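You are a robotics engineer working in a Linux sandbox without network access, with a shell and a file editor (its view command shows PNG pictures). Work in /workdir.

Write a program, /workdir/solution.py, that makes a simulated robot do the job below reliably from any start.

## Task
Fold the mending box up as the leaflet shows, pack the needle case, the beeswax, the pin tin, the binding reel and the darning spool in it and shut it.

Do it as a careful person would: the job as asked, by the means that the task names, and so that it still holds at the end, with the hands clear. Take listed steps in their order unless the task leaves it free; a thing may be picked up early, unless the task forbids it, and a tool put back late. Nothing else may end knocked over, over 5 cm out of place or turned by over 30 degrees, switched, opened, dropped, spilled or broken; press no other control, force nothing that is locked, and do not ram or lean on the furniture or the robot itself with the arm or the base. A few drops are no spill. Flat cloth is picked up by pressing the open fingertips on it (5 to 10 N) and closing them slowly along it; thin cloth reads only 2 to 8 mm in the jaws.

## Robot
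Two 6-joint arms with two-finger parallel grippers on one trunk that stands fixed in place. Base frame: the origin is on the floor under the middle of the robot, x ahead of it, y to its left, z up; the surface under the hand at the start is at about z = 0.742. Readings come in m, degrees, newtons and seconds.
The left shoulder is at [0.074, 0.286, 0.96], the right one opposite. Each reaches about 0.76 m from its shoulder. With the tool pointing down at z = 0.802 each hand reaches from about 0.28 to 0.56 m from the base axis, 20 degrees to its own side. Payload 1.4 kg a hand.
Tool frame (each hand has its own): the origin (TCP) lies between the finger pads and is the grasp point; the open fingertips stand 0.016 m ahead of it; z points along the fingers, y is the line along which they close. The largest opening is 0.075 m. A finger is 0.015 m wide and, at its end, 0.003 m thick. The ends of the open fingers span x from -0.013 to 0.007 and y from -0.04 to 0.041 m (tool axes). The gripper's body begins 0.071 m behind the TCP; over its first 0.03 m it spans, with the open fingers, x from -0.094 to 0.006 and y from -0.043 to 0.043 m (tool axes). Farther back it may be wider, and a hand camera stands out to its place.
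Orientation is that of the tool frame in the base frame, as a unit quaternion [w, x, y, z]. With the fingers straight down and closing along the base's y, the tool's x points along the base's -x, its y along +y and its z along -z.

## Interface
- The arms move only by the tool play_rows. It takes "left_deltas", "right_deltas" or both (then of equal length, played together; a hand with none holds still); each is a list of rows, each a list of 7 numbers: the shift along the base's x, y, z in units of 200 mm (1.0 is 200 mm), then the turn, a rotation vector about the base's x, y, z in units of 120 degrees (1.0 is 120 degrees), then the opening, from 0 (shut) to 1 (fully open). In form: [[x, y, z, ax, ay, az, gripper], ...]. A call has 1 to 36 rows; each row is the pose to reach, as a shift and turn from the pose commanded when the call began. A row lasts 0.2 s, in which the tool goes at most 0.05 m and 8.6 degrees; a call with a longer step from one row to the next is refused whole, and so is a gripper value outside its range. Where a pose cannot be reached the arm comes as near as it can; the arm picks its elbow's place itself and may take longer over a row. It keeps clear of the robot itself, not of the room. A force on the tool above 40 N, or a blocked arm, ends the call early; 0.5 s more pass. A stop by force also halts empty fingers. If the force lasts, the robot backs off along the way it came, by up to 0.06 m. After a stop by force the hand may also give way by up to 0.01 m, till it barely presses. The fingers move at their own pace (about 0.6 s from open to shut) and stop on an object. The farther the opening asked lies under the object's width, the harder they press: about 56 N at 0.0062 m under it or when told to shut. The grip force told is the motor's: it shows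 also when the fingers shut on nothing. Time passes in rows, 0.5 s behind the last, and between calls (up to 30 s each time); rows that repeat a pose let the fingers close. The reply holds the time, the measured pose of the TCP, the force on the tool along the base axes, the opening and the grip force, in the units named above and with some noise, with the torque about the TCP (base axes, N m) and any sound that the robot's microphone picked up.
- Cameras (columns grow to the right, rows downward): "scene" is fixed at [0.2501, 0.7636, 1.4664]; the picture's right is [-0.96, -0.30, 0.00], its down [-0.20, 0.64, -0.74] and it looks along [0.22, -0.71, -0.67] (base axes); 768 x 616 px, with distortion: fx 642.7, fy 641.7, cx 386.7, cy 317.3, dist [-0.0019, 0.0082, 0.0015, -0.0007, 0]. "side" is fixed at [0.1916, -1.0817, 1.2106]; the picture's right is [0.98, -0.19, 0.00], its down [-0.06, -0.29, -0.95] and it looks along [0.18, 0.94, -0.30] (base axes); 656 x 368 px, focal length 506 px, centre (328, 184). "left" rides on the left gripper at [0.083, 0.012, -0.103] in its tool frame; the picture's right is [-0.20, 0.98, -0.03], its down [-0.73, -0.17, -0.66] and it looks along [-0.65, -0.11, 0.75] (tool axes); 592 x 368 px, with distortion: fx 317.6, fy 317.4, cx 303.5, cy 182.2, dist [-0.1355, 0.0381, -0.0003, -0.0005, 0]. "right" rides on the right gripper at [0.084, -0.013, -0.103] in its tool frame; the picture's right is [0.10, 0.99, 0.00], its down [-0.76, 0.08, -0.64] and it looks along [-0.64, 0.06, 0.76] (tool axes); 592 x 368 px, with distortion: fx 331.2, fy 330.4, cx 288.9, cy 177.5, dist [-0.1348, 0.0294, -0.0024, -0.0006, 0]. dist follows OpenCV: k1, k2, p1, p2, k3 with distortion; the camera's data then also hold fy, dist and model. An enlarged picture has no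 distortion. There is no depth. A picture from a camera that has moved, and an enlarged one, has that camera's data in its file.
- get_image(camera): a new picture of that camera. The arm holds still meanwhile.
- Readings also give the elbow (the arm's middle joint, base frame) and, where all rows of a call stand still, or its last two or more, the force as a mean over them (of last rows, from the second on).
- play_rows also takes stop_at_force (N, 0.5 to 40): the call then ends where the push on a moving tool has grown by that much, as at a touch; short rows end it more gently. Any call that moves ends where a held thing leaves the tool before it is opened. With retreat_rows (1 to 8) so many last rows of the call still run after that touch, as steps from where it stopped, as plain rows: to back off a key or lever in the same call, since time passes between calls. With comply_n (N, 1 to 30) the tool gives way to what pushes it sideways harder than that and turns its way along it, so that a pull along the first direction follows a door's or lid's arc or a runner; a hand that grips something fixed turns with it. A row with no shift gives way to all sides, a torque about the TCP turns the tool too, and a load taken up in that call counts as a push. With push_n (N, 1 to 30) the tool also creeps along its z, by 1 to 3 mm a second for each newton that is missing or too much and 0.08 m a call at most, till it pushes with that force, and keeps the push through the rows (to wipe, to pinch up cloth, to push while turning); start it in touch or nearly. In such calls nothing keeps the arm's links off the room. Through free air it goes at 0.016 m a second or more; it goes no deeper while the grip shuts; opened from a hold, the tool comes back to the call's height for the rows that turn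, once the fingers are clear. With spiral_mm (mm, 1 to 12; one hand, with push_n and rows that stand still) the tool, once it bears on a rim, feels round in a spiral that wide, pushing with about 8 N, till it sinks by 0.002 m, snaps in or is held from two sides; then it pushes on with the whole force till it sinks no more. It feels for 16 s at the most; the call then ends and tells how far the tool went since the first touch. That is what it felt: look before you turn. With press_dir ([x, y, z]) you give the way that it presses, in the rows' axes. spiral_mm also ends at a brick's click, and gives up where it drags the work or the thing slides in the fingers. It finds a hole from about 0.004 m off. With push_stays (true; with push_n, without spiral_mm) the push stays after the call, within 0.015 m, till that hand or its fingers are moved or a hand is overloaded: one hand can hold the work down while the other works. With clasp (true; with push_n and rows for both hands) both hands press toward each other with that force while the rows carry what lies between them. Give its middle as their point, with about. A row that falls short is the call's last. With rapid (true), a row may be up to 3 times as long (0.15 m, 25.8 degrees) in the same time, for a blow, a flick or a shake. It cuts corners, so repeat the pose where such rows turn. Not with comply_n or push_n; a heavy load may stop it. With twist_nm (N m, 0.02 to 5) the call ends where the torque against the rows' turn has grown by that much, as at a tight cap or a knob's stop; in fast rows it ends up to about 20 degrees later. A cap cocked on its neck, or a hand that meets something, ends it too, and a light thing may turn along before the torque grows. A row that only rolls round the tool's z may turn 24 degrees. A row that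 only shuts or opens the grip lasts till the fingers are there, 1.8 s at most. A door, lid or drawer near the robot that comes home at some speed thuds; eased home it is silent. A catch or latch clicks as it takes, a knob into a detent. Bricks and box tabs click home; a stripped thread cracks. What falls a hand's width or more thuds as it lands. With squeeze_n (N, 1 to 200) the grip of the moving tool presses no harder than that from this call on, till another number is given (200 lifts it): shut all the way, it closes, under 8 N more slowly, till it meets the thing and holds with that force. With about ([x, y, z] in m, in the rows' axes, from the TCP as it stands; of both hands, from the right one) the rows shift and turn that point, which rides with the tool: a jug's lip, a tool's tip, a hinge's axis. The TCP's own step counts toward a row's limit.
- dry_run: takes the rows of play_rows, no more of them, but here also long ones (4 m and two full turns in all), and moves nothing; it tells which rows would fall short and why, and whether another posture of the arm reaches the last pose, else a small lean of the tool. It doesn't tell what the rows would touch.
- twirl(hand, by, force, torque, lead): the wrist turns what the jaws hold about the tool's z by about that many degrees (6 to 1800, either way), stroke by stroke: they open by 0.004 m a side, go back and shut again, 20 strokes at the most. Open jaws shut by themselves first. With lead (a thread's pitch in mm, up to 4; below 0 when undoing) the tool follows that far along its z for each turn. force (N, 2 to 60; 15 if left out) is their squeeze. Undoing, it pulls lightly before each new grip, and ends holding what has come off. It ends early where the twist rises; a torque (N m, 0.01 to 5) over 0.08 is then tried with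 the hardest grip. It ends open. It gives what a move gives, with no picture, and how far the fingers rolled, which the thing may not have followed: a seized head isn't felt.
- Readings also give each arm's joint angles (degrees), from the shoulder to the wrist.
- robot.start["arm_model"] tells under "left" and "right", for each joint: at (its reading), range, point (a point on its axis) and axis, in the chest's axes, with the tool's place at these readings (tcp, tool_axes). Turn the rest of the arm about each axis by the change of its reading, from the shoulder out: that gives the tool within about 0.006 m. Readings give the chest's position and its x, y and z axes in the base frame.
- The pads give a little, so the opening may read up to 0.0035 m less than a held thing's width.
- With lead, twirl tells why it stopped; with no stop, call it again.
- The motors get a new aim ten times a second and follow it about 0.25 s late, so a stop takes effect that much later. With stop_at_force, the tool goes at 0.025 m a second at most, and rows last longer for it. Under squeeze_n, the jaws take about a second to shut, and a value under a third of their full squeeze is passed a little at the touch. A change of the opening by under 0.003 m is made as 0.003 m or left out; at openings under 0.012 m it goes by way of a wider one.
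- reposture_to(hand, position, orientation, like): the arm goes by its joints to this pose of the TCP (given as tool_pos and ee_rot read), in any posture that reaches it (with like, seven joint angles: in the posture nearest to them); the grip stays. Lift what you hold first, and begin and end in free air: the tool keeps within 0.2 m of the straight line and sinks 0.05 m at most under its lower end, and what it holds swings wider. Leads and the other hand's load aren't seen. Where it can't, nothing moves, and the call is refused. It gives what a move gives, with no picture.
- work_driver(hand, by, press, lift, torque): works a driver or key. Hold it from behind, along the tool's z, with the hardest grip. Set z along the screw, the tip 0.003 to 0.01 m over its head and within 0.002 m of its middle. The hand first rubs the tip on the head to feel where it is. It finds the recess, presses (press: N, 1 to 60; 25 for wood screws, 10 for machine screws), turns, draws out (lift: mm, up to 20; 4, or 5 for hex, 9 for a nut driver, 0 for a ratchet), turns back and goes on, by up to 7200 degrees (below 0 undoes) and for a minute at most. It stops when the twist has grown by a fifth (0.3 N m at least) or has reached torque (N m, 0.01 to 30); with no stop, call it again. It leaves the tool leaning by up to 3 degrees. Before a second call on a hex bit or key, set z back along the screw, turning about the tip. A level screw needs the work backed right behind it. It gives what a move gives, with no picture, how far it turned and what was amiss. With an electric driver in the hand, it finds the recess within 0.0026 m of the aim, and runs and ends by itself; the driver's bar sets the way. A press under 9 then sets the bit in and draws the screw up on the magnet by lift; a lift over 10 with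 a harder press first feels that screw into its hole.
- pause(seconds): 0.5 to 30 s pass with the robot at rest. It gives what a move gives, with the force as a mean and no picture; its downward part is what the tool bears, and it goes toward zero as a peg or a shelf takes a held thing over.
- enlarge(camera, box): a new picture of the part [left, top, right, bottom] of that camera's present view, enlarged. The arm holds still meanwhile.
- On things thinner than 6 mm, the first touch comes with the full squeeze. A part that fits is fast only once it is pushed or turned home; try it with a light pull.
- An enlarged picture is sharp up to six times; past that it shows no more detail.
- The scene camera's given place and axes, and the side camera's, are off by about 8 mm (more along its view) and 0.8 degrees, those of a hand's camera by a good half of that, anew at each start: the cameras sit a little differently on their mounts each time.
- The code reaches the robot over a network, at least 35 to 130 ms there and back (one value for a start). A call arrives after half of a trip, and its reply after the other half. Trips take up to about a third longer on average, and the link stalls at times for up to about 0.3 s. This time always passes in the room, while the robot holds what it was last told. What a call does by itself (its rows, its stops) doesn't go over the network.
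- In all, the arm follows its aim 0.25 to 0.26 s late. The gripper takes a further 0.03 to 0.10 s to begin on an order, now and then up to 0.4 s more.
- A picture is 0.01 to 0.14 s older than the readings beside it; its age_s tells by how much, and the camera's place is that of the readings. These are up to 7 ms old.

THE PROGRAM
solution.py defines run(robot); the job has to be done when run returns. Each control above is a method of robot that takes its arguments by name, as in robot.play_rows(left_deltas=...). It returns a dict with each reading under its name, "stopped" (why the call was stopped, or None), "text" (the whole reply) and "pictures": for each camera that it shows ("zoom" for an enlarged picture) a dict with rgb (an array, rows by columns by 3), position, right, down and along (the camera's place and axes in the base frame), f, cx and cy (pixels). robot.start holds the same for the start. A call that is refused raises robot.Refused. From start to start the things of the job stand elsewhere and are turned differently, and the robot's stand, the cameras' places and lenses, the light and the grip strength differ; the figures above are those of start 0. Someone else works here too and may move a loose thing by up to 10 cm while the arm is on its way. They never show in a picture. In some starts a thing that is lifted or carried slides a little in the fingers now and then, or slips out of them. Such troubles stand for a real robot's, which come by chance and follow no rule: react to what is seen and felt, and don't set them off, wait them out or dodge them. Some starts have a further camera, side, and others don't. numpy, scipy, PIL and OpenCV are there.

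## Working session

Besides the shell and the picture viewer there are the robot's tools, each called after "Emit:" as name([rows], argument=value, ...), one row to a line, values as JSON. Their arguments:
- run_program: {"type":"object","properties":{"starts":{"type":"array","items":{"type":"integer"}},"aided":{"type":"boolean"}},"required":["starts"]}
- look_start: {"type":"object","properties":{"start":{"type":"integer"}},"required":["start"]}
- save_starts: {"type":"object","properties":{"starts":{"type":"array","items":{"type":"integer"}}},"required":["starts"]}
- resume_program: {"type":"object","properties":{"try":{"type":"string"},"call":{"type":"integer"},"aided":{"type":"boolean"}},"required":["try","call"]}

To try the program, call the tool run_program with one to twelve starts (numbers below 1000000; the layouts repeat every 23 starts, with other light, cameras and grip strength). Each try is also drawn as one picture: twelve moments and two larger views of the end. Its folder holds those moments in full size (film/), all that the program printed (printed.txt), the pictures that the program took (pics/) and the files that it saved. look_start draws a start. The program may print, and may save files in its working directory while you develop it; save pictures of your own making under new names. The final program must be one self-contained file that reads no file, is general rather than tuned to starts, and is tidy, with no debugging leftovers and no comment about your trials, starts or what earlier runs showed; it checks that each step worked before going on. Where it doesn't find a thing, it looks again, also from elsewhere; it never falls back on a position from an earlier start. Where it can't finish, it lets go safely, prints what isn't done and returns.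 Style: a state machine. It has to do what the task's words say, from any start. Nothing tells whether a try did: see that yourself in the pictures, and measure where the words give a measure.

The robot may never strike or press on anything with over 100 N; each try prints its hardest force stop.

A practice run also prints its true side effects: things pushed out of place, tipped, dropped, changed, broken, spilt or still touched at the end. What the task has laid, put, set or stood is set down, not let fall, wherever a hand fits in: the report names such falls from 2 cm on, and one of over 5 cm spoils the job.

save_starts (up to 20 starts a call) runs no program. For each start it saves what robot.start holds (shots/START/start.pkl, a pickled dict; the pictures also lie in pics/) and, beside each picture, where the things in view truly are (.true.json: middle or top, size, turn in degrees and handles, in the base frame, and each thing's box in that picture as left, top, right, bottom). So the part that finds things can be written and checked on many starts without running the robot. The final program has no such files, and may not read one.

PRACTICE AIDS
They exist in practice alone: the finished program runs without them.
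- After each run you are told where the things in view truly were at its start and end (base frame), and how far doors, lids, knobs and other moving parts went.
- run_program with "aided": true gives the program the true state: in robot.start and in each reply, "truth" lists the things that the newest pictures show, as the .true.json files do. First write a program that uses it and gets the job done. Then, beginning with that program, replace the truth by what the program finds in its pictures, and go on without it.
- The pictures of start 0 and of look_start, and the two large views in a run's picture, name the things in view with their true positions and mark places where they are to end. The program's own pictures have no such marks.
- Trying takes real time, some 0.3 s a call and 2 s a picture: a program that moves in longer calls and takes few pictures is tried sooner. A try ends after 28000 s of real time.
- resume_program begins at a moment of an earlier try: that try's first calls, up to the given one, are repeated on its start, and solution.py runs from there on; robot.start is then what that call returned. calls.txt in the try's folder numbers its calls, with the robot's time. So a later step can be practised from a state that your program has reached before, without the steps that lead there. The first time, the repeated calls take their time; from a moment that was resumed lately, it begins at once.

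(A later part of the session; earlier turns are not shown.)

View /workdir/runs/097_start387/film.png

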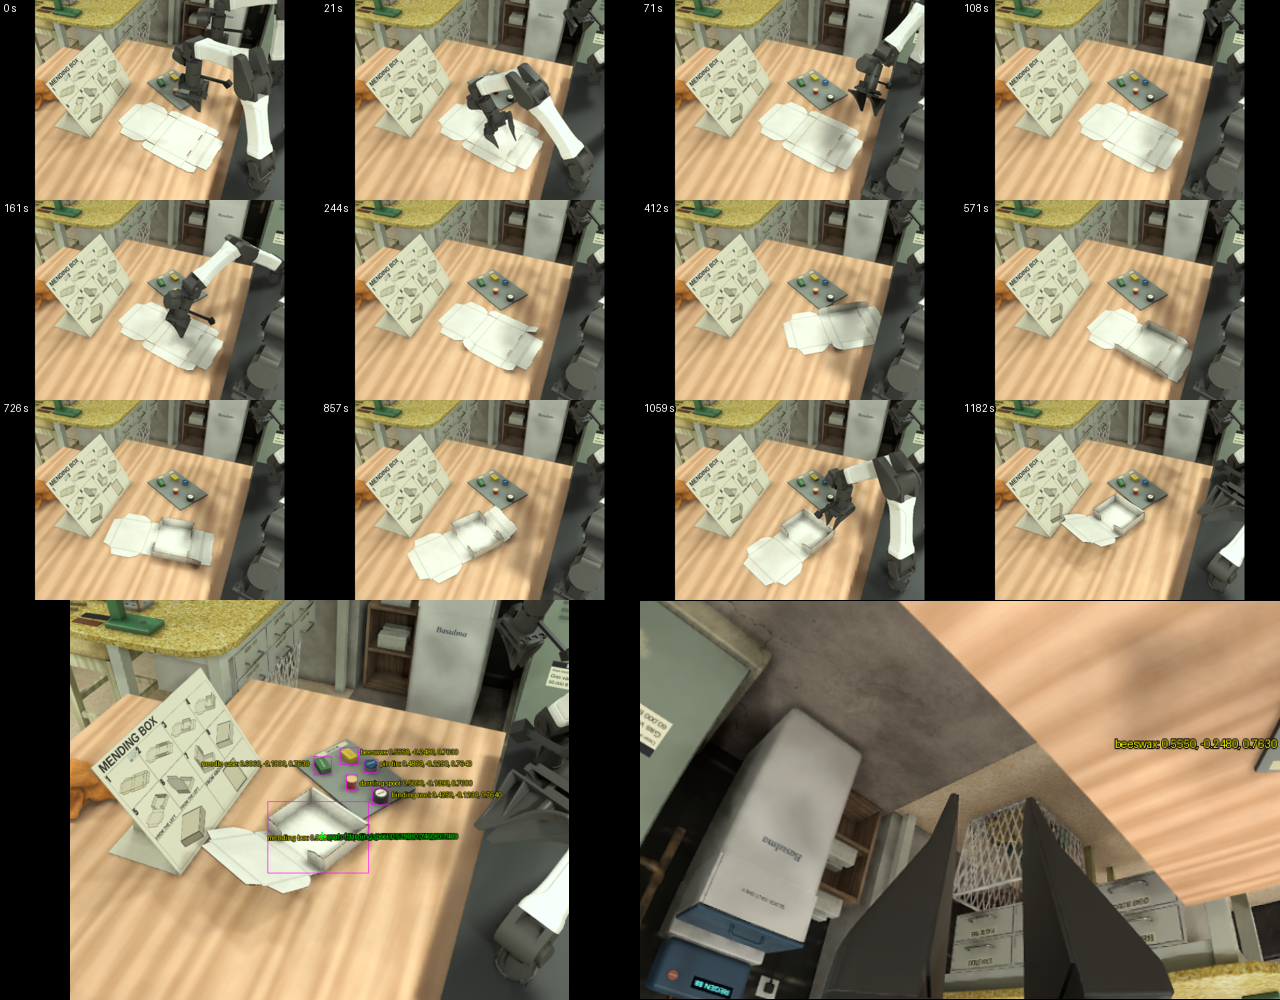

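View /tmp/m6.png

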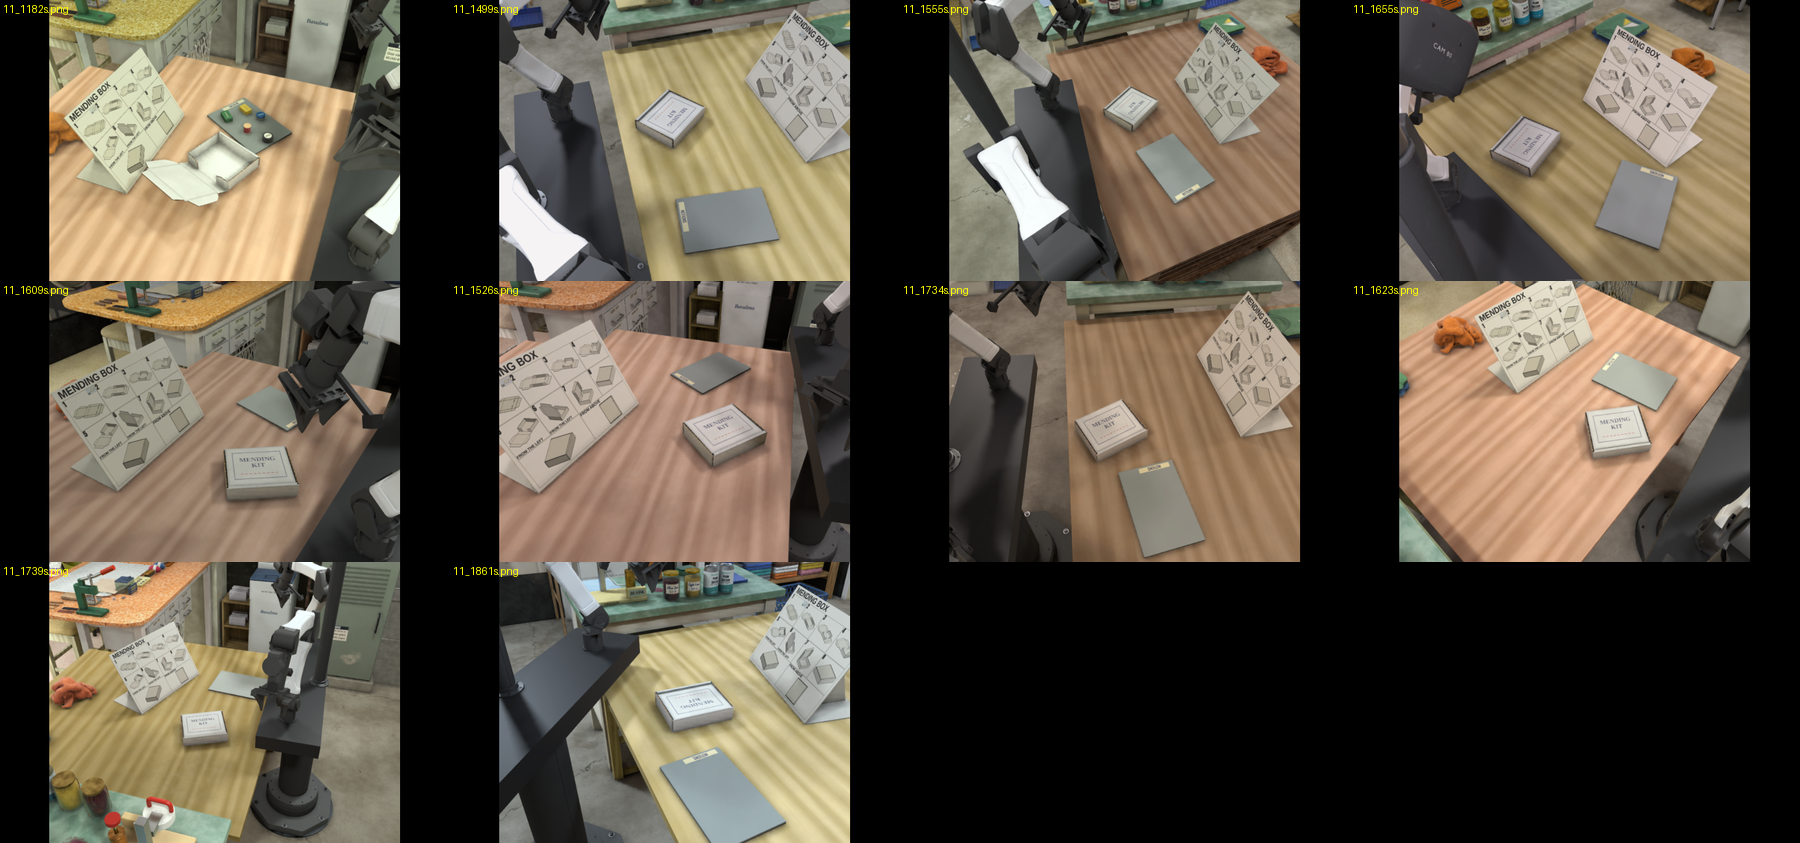

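```bash
cd /workdir && cmp solution.py solution_096.py && echo same && wc -l solution.py && ls src && cat final.sh
```

```text
same
2514 solution.py
arm.py
base.py
bench.py
carton.py
debug.py
e.py
e2.py
e3.py
e4.py
e5.py
hands.py
job.py
k.py
p.py
plan.py
r.py
s.py
things.py
track.py
vision.py
watch.py
ways.py
x.py
#!/bin/bash
# tidy build
cd /workdir/src; cat $(for m in base carton vision track things arm bench watch ways plan hands job; do echo $m.py; done) | grep -v '#D$' > ../solution.py; cd ..; python3 -m py_compile solution.py && python3 lint.py
```

```bash
cd /workdir && ls runs/097_start387 && tail -30 runs/097_start387/printed.txt && tail -16 runs/097_start387/calls.txt | cut -c1-600
```

```text
calls.txt
film
film.png
pics
printed.txt
solution.py
Not done: fold the wings and the flap, pack the items, spread the side walls, shut the lid.
Trouble in trying to raise the side walls: the left hand fell short.
Trouble in trying to fold the wings and the flap: the left hand fell short.
Trouble in trying to clear the hands: the left hand fell short.
576 1147.6 s play_rows
577 1148.8 s play_rows
578 1150.3 s play_rows
579 1154.7 s play_rows
580 1158.8 s play_rows
581 1158.9 s enlarge
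582 1158.9 s enlarge
583 1169.9 s play_rows
584 1173.7 s play_rows
585 1174.6 s play_rows
586 1175.5 s play_rows
587 1176.3 s play_rows
588 1177.4 s play_rows
589 1179.7 s play_rows
590 1181.4 s play_rows
591 1182.3 s play_rows
```

```bash
cd /workdir && cat src/arm.py && cat src/bench.py
```

```text
# ---------------------------------------------------------------------------------------------
# The arms
# ---------------------------------------------------------------------------------------------

OPEN = 0.075
TIP = vec(0, 0, 0.016)
JOINTS = [0, 1, 3, 4, 5, 6]
LINKS, FINGERS, PADS = 16, 50, 36  # how many balls cover the arm's links, the fingers, and their front halves
FRICTION = vec(0.13, 0.22, 0.22, 0.15, 0.15, 0.18) * DEG
STIFFNESS = vec(80, 80, 80, 10, 10, 10)
MOST_LEAN = vec(10, 10, 10, 19, 22, 22) * DEG  # a joint that is sent much farther than it can go counts as blocked
GIVE = 0.45 * MM  # how far the fingertips yield to each newton without the readings showing it
# What calibration finds: joint zeros, mount tilt, mount shift, camera turn, camera shift, wrist give.
ERROR_USUAL = np.r_[vec(0, 0.9, 0, 0, 0, 0, 0, -0.9) * DEG, np.zeros(9), 0.5 * DEG]
ERROR_SPREAD = np.r_[vec(1.2, 1.2, 0.8, 3.5, 2.5, 3, 0.3, 0.4) * DEG, [0.01] * 3, [0.4 * DEG] * 3, [0.005] * 3, 0.15 * DEG]
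LEVERS = np.array([(0, 0, 0.29, 0.24, 0, 0), (0.44, 0, 0, 0, -0.19, 0.03), np.zeros(6)])  # of the joints on a tool straight ahead


def tip_at(R, tip):
    """Tool pose with the point between the fingertips at `tip`."""
    return pose(R, np.asarray(tip, float) - R @ TIP)


def slanted(out, angle):
    """Direction at this angle from the vertical toward `out`."""
    return out * np.sin(angle)[..., None] + UP * np.cos(angle)[..., None]


class Arm:
    """One arm: its joints, the errors of its readings, and what it was last told. Takes arrays of postures."""

    def __init__(self, side, start):
        model, chest = start['arm_model'][side], np.array(start['chest position'])
        at, p = np.array(model['at'])[JOINTS] * DEG, np.array(model['point'])[JOINTS] + chest
        self.side, self.mirror = side, -np.sign(model['axis'][0][2])
        self.low, self.high = (np.array(model['range'])[JOINTS] + (1.5, -1.5)).T * DEG
        self.low[[2, 4]], self.high[4] = (27 * DEG, 12 * DEG), 168 * DEG
        self.base, out = vec(*p[0, :2], p[1, 2]), level_axes(-self.mirror * at[0])[0]
        self.lengths = np.linalg.norm([p[1] - self.base, p[2] - p[1], p[3] - p[2], np.cross(p[4] - p[3], model['axis'][JOINTS[4]])], axis=1)
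        self.crank = at[1] + at[2] - math.atan2((p[3] - p[2]) @ out, (p[3] - p[2])[2])
        self.hand = np.zeros(3)
        self.hand = apply(inv(self.chain(at)[0]), model['tcp'] + chest)
        self.errors = ERROR_USUAL.copy()
        self.read(start)
        self.mount = inv(self.reading) @ View(start['pictures'][side]).T
        self.shape = self.hand_shape()
        self.gap = min(self.width, OPEN)
        self.restart()

    def read(self, reply):
        if self.side + '_tool_pos' in reply:
            w, x, y, z = reply[self.side + '_ee_rot']
            self.reading = pose(Rot.from_quat([x, y, z, w]).as_matrix(), reply[self.side + '_tool_pos'])
            self.q = self.inverse(self.reading)
            self.width = reply[self.side + '_grip_width']

    def restart(self):
        """Take the present reading as what was last commanded."""
        self.command, self.goal = self.reading.copy(), self.q.copy()
        self.slip, self.bias, self.push = np.zeros(6), np.zeros(3), np.zeros(3)

    def chain(self, q):
        """Tool pose, and a point and the axis of each joint, of the ideal arm."""
        q, m = np.moveaxis(q, -1, 0), self.mirror
        out, across = level_axes(-m * q[0])
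        pitch = q[1] + q[2] + q[3]
        ahead, over = slanted(out, pitch), slanted(out, pitch - math.pi / 2)
        links = [0 * out, out, slanted(out, q[1]), slanted(out, q[1] + q[2] - self.crank), ahead, 0 * out]
        points = self.base + np.cumsum(np.stack(links, -2) * np.r_[0, self.lengths, 0][:, None], -2)
        z = ahead * np.sin(q[4])[..., None] - m * across * np.cos(q[4])[..., None]
        x = m * np.cross(z, over) * np.sin(q[5])[..., None] - over * np.cos(q[5])[..., None]
        T = np.zeros(z.shape[:-1] + (4, 4)) + np.eye(4)
        T[..., :3, :3] = np.stack([x, np.cross(z, x), z], -1)
        T[..., :3, 3] = points[..., 5, :] + T[..., :3, :3] @ self.hand
        return T, points, np.stack([0 * out - m * UP, across, across, across, m * over, -m * z], -2)

    def inverse(self, T):
        """The ideal arm's joints for a tool pose; the elbow comes out straight where it is too far."""
        x, z, m = T[..., :3, 0], T[..., :3, 2], self.mirror
        wrist = T[..., :3, 3] - T[..., :3, :3] @ self.hand - self.base
        yaw = np.arctan2(wrist[..., 1], wrist[..., 0])
        out, across = level_axes(yaw)
        pitch = np.arctan2((z * out).sum(-1), z[..., 2]) % (2 * math.pi)
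        over = slanted(out, pitch - math.pi / 2)
        shoulder, upper, fore, last = self.lengths
        r, h = (wrist * out).sum(-1) - shoulder - last * np.sin(pitch), wrist[..., 2] - last * np.cos(pitch)
        elbow = np.arccos(np.clip((r * r + h * h - upper ** 2 - fore ** 2) / (2 * upper * fore), -1, 1))
        rise = np.arctan2(r, h) - np.arctan2(fore * np.sin(elbow), upper + fore * np.cos(elbow))
        return np.stack([-m * yaw, rise, elbow + self.crank, pitch - rise - elbow - self.crank,
                         np.arccos(np.clip(-m * (z * across).sum(-1), -1, 1)),
                         np.arctan2(m * (x * np.cross(z, over)).sum(-1), -(x * over).sum(-1))], -1)

    def faults(self, q, errors=None):
        """By how much the real joints differ from their readings, and the real mount from the ideal one."""
        e = self.errors if errors is None else errors
        pitch, load = q[..., 1:4].sum(-1), np.zeros(q.shape)
        load[..., 3], load[..., 4] = 1.3 * np.sin(pitch), -0.55 * np.cos(q[..., 4]) * np.cos(pitch)
        return (e[:6] + e[17] * load + 0.08 * DEG * np.tanh(load / 0.05),
                shifted(turn_about(self.base - 0.04 * UP, vec(e[6], e[7], 0), 1), e[8:11]))

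    def amends(self, q, errors=None):
        """The shift by which the arm makes up for its joints' zero errors, and the part of it that is left as the elbow straightens."""
        shift = LEVERS @ (self.errors if errors is None else errors)[:6] * (1, self.mirror, 1)
        rise, elbow = q[..., 1], q[..., 2] - self.crank
        needed = level_axes(-self.mirror * q[..., 0])[0] @ shift * (np.sin(rise) / self.lengths[2] + np.sin(rise + elbow) / self.lengths[1])
        part = np.clip(0.15 * np.sin(elbow - 0.075 * np.sign(needed)) / (np.abs(needed) + 1e-9), 0, 1)
        return shift * part[..., None], part

    def true_chain(self, q, errors=None):
        """The chain of the real arm, at joint readings q."""
        off, M = self.faults(q, errors)
        T, points, axes = self.chain(q + off)
        shift = self.amends(q + off, errors)[0]
        return M @ shifted(T, shift), apply(M, points + shift[..., None, :] * vec(0, 0, 0.5, 1, 1, 1)[:, None]), axes @ M[:3, :3].T

    def reach(self, T):
        """The joint readings at which the real tool has this pose."""
        T = inv(self.faults(self.q)[1]) @ T
        q = self.inverse(T)
        for _ in range(3):
            q = self.inverse(shifted(T, -self.amends(q)[0]))
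        return q - self.faults(q - self.faults(q)[0])[0]

    def spare(self, q):
        """How far the joints are from their limits."""
        return np.minimum(q - self.low, self.high - q).min(-1)

    def camera(self, q, errors=None):
        e = self.errors if errors is None else errors
        return self.true_chain(q, e)[0] @ self.mount @ pose(rot(e[11:14]), e[14:17])

    @property
    def T(self):
        return self.true_chain(self.q)[0]

    @property
    def aim(self):
        return self.true_chain(self.goal)[0]

    @property
    def tip(self):
        return apply(self.T, TIP)

    def lean(self, q, push):
        """How far each joint must be sent beyond q for the fingertips to push with this force."""
        T, points, axes = self.chain(q)
        tip = T[..., :3, :3] @ TIP + T[..., :3, 3]
        return (np.cross(axes, tip[..., None, :] - points) * push[..., None, :]).sum(-1) / STIFFNESS

    def hand_shape(self):
        """Balls that cover the shut hand: x, y, z and radius in the tool frame, and which way each goes as it opens."""
        balls = []
        for back, radius, across in ((2, 2, (4, 0, -5)), (8, 2.5, (4, -3, -10)), (16, 3, (3, -6, -15)), (25, 4, (2, -9, -20)),
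                                     (36, 6, (0, -13, -26)), (49, 9, (-3, -18, -33)), (63, 12, (-6, -25, -44)),
                                     (79, 14, (-8, -32, -56, -80))):
            balls += [(x, m * radius, 16 - back, radius, m) for x in across for m in (1, -1)]
        balls += [(x, y, -82, 13, 0) for x in (-6, -31, -57, -82) for y in (-31, 0, 31)]
        balls += [(-44, 0, z, 31, 0) for z in (-112, -140, -168)] + [(-80, 0, -103, 14, 0)]
        lens = self.mount[:3, 3] / MM - 12 * self.mount[:3, 2]
        balls += [(*(lens + t * (vec(-16, 0, -122) - lens)), 18 if t == 0 else 8, 0) for t in np.arange(0, 1, 0.17)]
        return np.array(balls) * (MM, MM, MM, MM, 0.5)

    def hand_balls(self, T, gap):
        local = self.shape[:, :3] + np.multiply.outer(gap, self.shape[:, 4:] * (0, 1, 0))
        P = local @ np.swapaxes(T[..., :3, :3], -1, -2) + T[..., None, :3, 3]
        return np.concatenate([P, 0 * P[..., :1] + self.shape[:, 3:4]], -1)

    def link_balls(self, q):
        _, p, axes = self.true_chain(q)
        p, axes = np.moveaxis(p, -2, 0), np.moveaxis(axes, -2, 0)
        bulge = 0.05 * np.cross(p[3] - p[2], axes[2]) / self.lengths[2]
        links = [(p[j] + t * (p[j + 1] - p[j]), 0.048) for j in (1, 2) for t in np.linspace(0, 1, 6)]
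        links += [(p[2] + t * (p[3] - p[2]) + (1 - t) * bulge, 0.04) for t in (0.25, 0.5)]
        links += [(p[4] + 0.06 * self.mirror * axes[4], 0.038), ((p[3] + p[4]) / 2 + 0.02 * self.mirror * axes[4], 0.04)]
        return np.stack([np.concatenate([P, 0 * P[..., :1] + radius], -1) for P, radius in links], -2)

    def balls(self, q, gap):
        """Balls that cover the whole arm in the base frame, the upper arm's first."""
        return np.concatenate([self.link_balls(q), self.hand_balls(self.true_chain(q)[0], gap)], -2)


class Rig:
    """Moves one or both arms along paths of joint readings."""

    def __init__(self, robot):
        self.robot = robot
        self.left, self.right = self.arms = [Arm(side, robot.start) for side in ('left', 'right')]
        self.clicks = 0
        self.slack = False  # whether the last call ended with the arms' push taken off
        self.source = None  # while an item is held: the arm, and the postures in which it came down to it

    def other(self, arm):
        return self.right if arm is self.left else self.left

    def take(self, reply):
        for arm in self.arms:
            arm.read(reply)
        self.clicks += sum(line.count('click') for line in reply['text'].splitlines() if 'heard' in line)
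        return reply

    def play(self, tracks, speed=0.15, spin=35, **options):
        """tracks: for each arm equally many (joint readings, opening, push); speed in m/s, spin in degrees/s."""
        keys = {arm: np.array([np.r_[key] for key in [(arm.goal, arm.gap, arm.push)] + track]) for arm, track in tracks.items()}
        spans = []
        for arm, K in keys.items():
            P = [arm.chain(k[:6])[0] for k in K]
            halfway = [arm.chain(k[:6])[0] for k in (K[1:] + K[:-1]) / 2]
            steps = 2.1 * np.array([np.maximum(apart(a, m), apart(m, b)) for a, m, b in zip(P, halfway, P[1:])])
            change = np.abs(np.diff(K, axis=0))
            spans += [steps[:, 0] / speed, steps[:, 1] / DEG / spin, change[:, :6].max(1) / DEG / 45,
                      change[:, 6] / min(0.1, 2 * speed), change[:, 7:].max(1) / 12]
        clock = np.r_[0, np.cumsum(np.max(spans, 0) + 1e-6)]
        times = np.linspace(0, clock[-1], int(clock[-1] / 0.2) + 2)[1:]
        for part in np.array_split(times, (len(times) + 33) // 34):
            self.send({arm: np.array([np.interp(part, clock, k) for k in K.T]).T for arm, K in keys.items()}, options)

    def send(self, steps, options, tries=3):
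        """Play the steps. Card that parts from a finger ends the call and slackens both arms, which is no reason not to go on."""
        count = len(next(iter(steps.values())))
        if self.slack:
            steps = {arm: steps.get(arm, np.r_[arm.goal, arm.gap, arm.push][None]) for arm in self.arms}
            steps = {arm: np.pad(S, ((0, count + 2 - len(S)), (0, 0)), 'edge') for arm, S in steps.items()}
        sent, self.slack = {arm: self.rows(arm, S) for arm, S in steps.items()}, False
        deltas = {arm.side + '_deltas': [row for row, _ in rows] for arm, rows in sent.items()}
        reply = self.take(self.robot.play_rows(**deltas, **options))
        short = dict(re.findall(r'(left|right) hand out of reach\D*(\d+)', reply['text']))
        parted = re.search(r'row (\d+).*held thing', reply['stopped'] or '')
        if parted and not self.source:
            self.slack, done = True, int(parted[1])
            for arm in self.arms:
                arm.command = arm.reading.copy()
            if tries > 1:
                self.send({arm: S[min(done, count - 1):count] for arm, S in steps.items()}, options, tries - (done >= count))
        elif reply['stopped']:
            for arm in self.arms:
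                arm.restart()
            raise Stuck('the move was cut short: %s' % reply['stopped'])
        elif short:
            last = min(map(int, short.values())) - 1
            for arm, S in steps.items():
                arm.command, arm.goal, arm.gap, arm.push = sent[arm][last][1], S[last, :6], S[last, 6], S[last, 7:]
                if arm.side in short:
                    arm.restart()
            raise Stuck('the %s hand fell short' % min(short))

    @staticmethod
    def rows(arm, steps):
        """Rows for play_rows and their poses, leading each joint by the angle that friction and the push hold it back."""
        rows, first = [], arm.command
        for step in steps:
            arm.slip = np.clip(arm.slip + (step[:6] - arm.goal) / (0.2 * DEG), -1, 1)
            arm.goal, arm.gap, arm.push = step[:6], step[6], step[7:]
            lean = arm.lean(arm.goal, arm.push)
            T = shifted(arm.chain(arm.goal + arm.slip * FRICTION + lean / max(1, np.abs(lean / MOST_LEAN).max()))[0], arm.bias)
            far, turn = apart(arm.command, T)
            arm.command = T = blend(arm.command, T, 1 / max(1, far / 0.049, turn / DEG / 8.5))
            row = np.r_[(T[:3, 3] - first[:3, 3]) / 0.2, rotvec(T[:3, :3] @ first[:3, :3].T) / DEG / 120, np.clip(arm.gap / OPEN, 0, 1)]
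            rows.append((row.tolist(), T))
        return rows

    def trace(self, paths):
        """Joint tracks for straight moves through (tool pose, opening, push) stations."""
        paths = {arm: [(arm.aim, arm.gap, arm.push)] + list(path) for arm, path in paths.items()}
        tracks = {arm: [(arm.goal,)] for arm in paths}
        for i in range(1, len(next(iter(paths.values())))):
            far, turn = np.max([apart(path[i - 1][0], path[i][0]) for path in paths.values()], 0)
            count = int(max(far / 0.012, turn / DEG / 5)) + 1
            for arm, path in paths.items():
                (A, a, f), (B, b, g) = path[i - 1], path[i]
                for t in np.arange(1, count + 1) / count:
                    q = arm.reach(blend(A, B, t))
                    if arm.spare(q) < 0:
                        raise Stuck('the %s hand cannot reach' % arm.side)
                    tracks[arm].append((q, a + t * (b - a), f + t * (g - f)))
        return {arm: track[1:] for arm, track in tracks.items()}

    def follow(self, paths, speed=0.1, **options):
        self.play(self.trace(paths), speed, **options)

    def move(self, arm, *poses, gap=None, push=np.zeros(3), speed=0.1, **options):
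        self.follow({arm: [(T, arm.gap if gap is None else gap, push) for T in poses or [arm.aim]]}, speed, **options)

    def settle(self, *arms, within=0.7 * MM, free=None):
        """Nudge the hands until they stand where they were sent. `free` gives the directions in which a hand in touch can move."""
        axes = {arm: np.array((free or {}).get(arm, np.eye(3))) for arm in arms}
        for gain in (0.8, 0.7, 0.6, 0.6):
            off = {arm: axes[arm] @ (apply(arm.aim, TIP) - arm.tip) @ axes[arm] for arm in arms}
            off = {arm: d for arm, d in off.items() if np.linalg.norm(d) > within}
            if not off:
                return
            for arm, d in off.items():
                arm.bias = np.clip(arm.bias + gain * d, -0.015, 0.015)
            self.play({arm: [(arm.goal, arm.gap, arm.push)] for arm in off})


# ---------------------------------------------------------------------------------------------
# The bench: what is known about the surroundings, and safe travel through them
# ---------------------------------------------------------------------------------------------

PARKING = [vec(swing, -28, 114, 70, 90, 0) * DEG for swing in (-45, -62, -25, -80, 0, 22)]


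class Bench(Rig):
    def __init__(self, robot):
        super().__init__(robot)
        self.random = np.random.default_rng(1)
        self.fixed = {name: View(pic) for name, pic in robot.start['pictures'].items() if name in ('scene', 'side')}
        self.lenses = {arm.side: robot.start['pictures'][arm.side] for arm in self.arms}
        for arm in self.arms:
            arm.parking = sorted(PARKING, key=lambda q: self.hidden_by(arm.balls(q, OPEN)))
        self.table = 0.742
        self.box, self.ground = None, Ground()
        self.rival = None  # another state that the carton may be in, while that is being found out
        self.white, self.items = {}, {}
        self.mind()

    def contains(self, point):
        return (np.abs(apply(inv(self.box.T), point)[:2]) < vec(HALF_W, HALF_D) * MM).all()

    def loose_items(self):
        return [item for item in self.items.values() if not self.contains(item.T[:3, 3])]

    def mind(self, but=None):
        """Keep clear of all items outside the carton but the named one."""
        self.things = np.vstack([vec(9, 9, 9, 0)] + [item.balls for item in self.loose_items() if item.name != but])

    def adopt(self, box):
        """Take this for the carton's state; what is in it goes along."""
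        M = box.T @ inv(self.box.T)
        self.items.update({name: item.placed(M @ item.T) for name, item in self.items.items() if self.contains(item.T[:3, 3])})
        self.box, self.rival = box, None

    def hidden_by(self, balls):
        """How much of the space in front of the robot the balls hide from the scene camera, in steps of 2 percent."""
        P = np.mgrid[0.2:0.65:0.03, -0.3:0.5:0.03, 0.75:0.86:0.1].reshape(3, -1).T
        return round(50 * behind(balls, P, self.fixed['scene'].T[:3, 3]).mean())

    def own_room(self, arm, B):
        """The least room between an arm's balls and the robot's trunk or its own shoulder. A pose that is only commanded needs it too."""
        shelf = box_distance(B[..., :3] - arm.errors[8:11], (-0.3, -0.5, 0), (0.16, 0.5, 0.865))
        trunk = np.minimum(shelf, np.hypot(B[..., 0] + 0.02, B[..., 1]) - 0.06) - B[..., 3]
        hand, shoulder = B[..., LINKS:, :], B[..., :4, :] + vec(0, 0, -0.04, 0.012) * np.eye(4)[:, :1]
        own = np.linalg.norm(hand[..., None, :3] - shoulder[..., None, :, :3], axis=-1) - hand[..., 3:] - shoulder[..., None, :, 3]
        return np.minimum(trunk[..., 3:].min(-1), own.min((-1, -2)))

    def room(self, arm, B):
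        """The same, with the things that stand about."""
        height = B[..., 2] - self.table
        about = np.minimum(np.maximum(lookup(self.ground.tall, B), height - TALL),
                           np.maximum(lookup(self.ground.board, B), height - BOARD) + 0.025) - B[..., 3]
        low = height - B[..., 3] < 0.08
        about[low] = np.minimum(about[low], ball_gap(B[low][:, None], self.things) + 0.014)
        return np.minimum(self.own_room(arm, B), about.min(-1))

    def clearances(self, arm, Q, gap):
        """For each posture, the arm's room from what stands about, from the other arm, the table and the carton."""
        other = self.other(arm)
        others = np.vstack([other.balls(q, other.gap) for q in (other.q, other.goal + other.lean(other.goal, other.push))])
        B = np.concatenate([arm.balls(Q, gap), arm.balls(Q, arm.gap)[:, LINKS:LINKS + FINGERS]], 1)
        card = np.min([np.ones(len(Q))] + [panel_gaps(box.stack, B).min((1, 2)) for box in (self.box, self.rival) if box], 0)
        return np.stack([self.room(arm, B), ball_gap(B, others), (B[..., 2] - B[..., 3]).min(-1) - self.table, card], 1)

    def travel(self, arm, q, gap=None, margin=0.025):
        """Take an arm to joint readings q, round everything in its way."""
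        gap = arm.gap if gap is None else gap
        ends = np.array([arm.goal, q])
        least = np.minimum(self.clearances(arm, ends, gap) - 2 * MM, margin)

        def passable(a, b):
            P = np.linspace(a, b, int(np.abs(b - a) @ vec(0.55, 0.55, 0.4, 0.22, 0.2, 0.13) / 0.015) + 2)
            needed = np.minimum(margin, least + 0.06 * np.abs(P[:, None] - ends).max(2, keepdims=True)).min(1)
            return all((self.clearances(arm, P[k], gap) >= needed[k]).all() for k in (slice(1, None, 8), slice(None)))

        def raised(p, height, back=0):
            return np.clip(arm.reach(shifted(backed(arm.true_chain(p)[0], back), UP * height)), arm.low, arm.high)

        def routes():
            yield [q]
            for height in (0.04, 0.09, 0.15):
                yield [raised(arm.goal, height), raised(q, height), q]
                ups = [raised(p, *self.random.uniform(-0.03, 0.12, 2)) for p in (arm.goal, q)]
                via = np.mean(ups, 0) + self.random.uniform() * (PARKING[0] - np.mean(ups, 0)) * (0, 1, 1, 0, 0, 0)
                via = np.clip(via + self.random.normal(size=6) * (5 + tries / 10) * DEG, arm.low, arm.high)
                yield [[via, q], [ups[0], via, ups[1], q], [via, ups[1], q], [ups[0], via, q]][tries % 4]

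        route = next((route for route in routes() if all(passable(a, b) for a, b in zip([arm.goal] + route, route))), None)
        if route is None:
            raise Stuck('no free way for the %s arm' % arm.side)
        self.play({arm: [(p, gap, np.zeros(3)) for p in route]}, 0.22, 40)
        if np.greater(apart(arm.T, arm.aim), (0.008, 2 * DEG)).any():
            log('   astray', arm.side, np.divide(apart(arm.T, arm.aim), (MM, DEG)), arm.bias / MM)  #D
            self.take(self.robot.pause(seconds=0.5))
            arm.restart()
            self.play({arm: [(q, gap, np.zeros(3))]})

    def park(self, *arms, clear_of=()):
        """Stand the arms aside where they hide least, clear of each other and of these sets of balls."""
        for arm in arms + arms[:-1]:
            other = self.other(arm)
            balls = np.vstack([other.balls(other.goal, other.gap), *clear_of])
            q = max(arm.parking, key=lambda q: min(ball_gap(arm.balls(q, OPEN), balls), 0.06))
            if np.abs(arm.goal - q).max() > DEG:
                self.travel(arm, q)

    def vantage(self, arm, point, distance, bearing=None):
        """A posture from which the hand's camera looks down on the point, if wished from this bearing; or None."""
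        Q = self.random.uniform(vec(-30, -20, 35, -30, 40, -112), vec(85, 80, 140, 84, 140, 112), (40000, 6)) * DEG
        C = arm.camera(Q)
        toward = point - C[:, :3, 3]
        far = np.linalg.norm(toward, axis=1)
        toward /= far[:, None]
        wish = -UP if bearing is None else -unit(UP + 0.7 * level_axes(bearing)[0])
        cost = 3 * np.abs(np.log(far / distance)) + 2 * np.linalg.norm(toward - wish, axis=1) + 0.4 * np.abs(Q - arm.goal).max(1)
        centred = np.where((toward * C[:, :3, 2]).sum(1) > 0.97)[0]
        Q = Q[centred[np.argsort(cost[centred])[:150]]]
        Q = Q[self.clearances(arm, Q, OPEN).min(1) > 0.035] if len(Q) else Q
        return Q[0] if len(Q) else None
```

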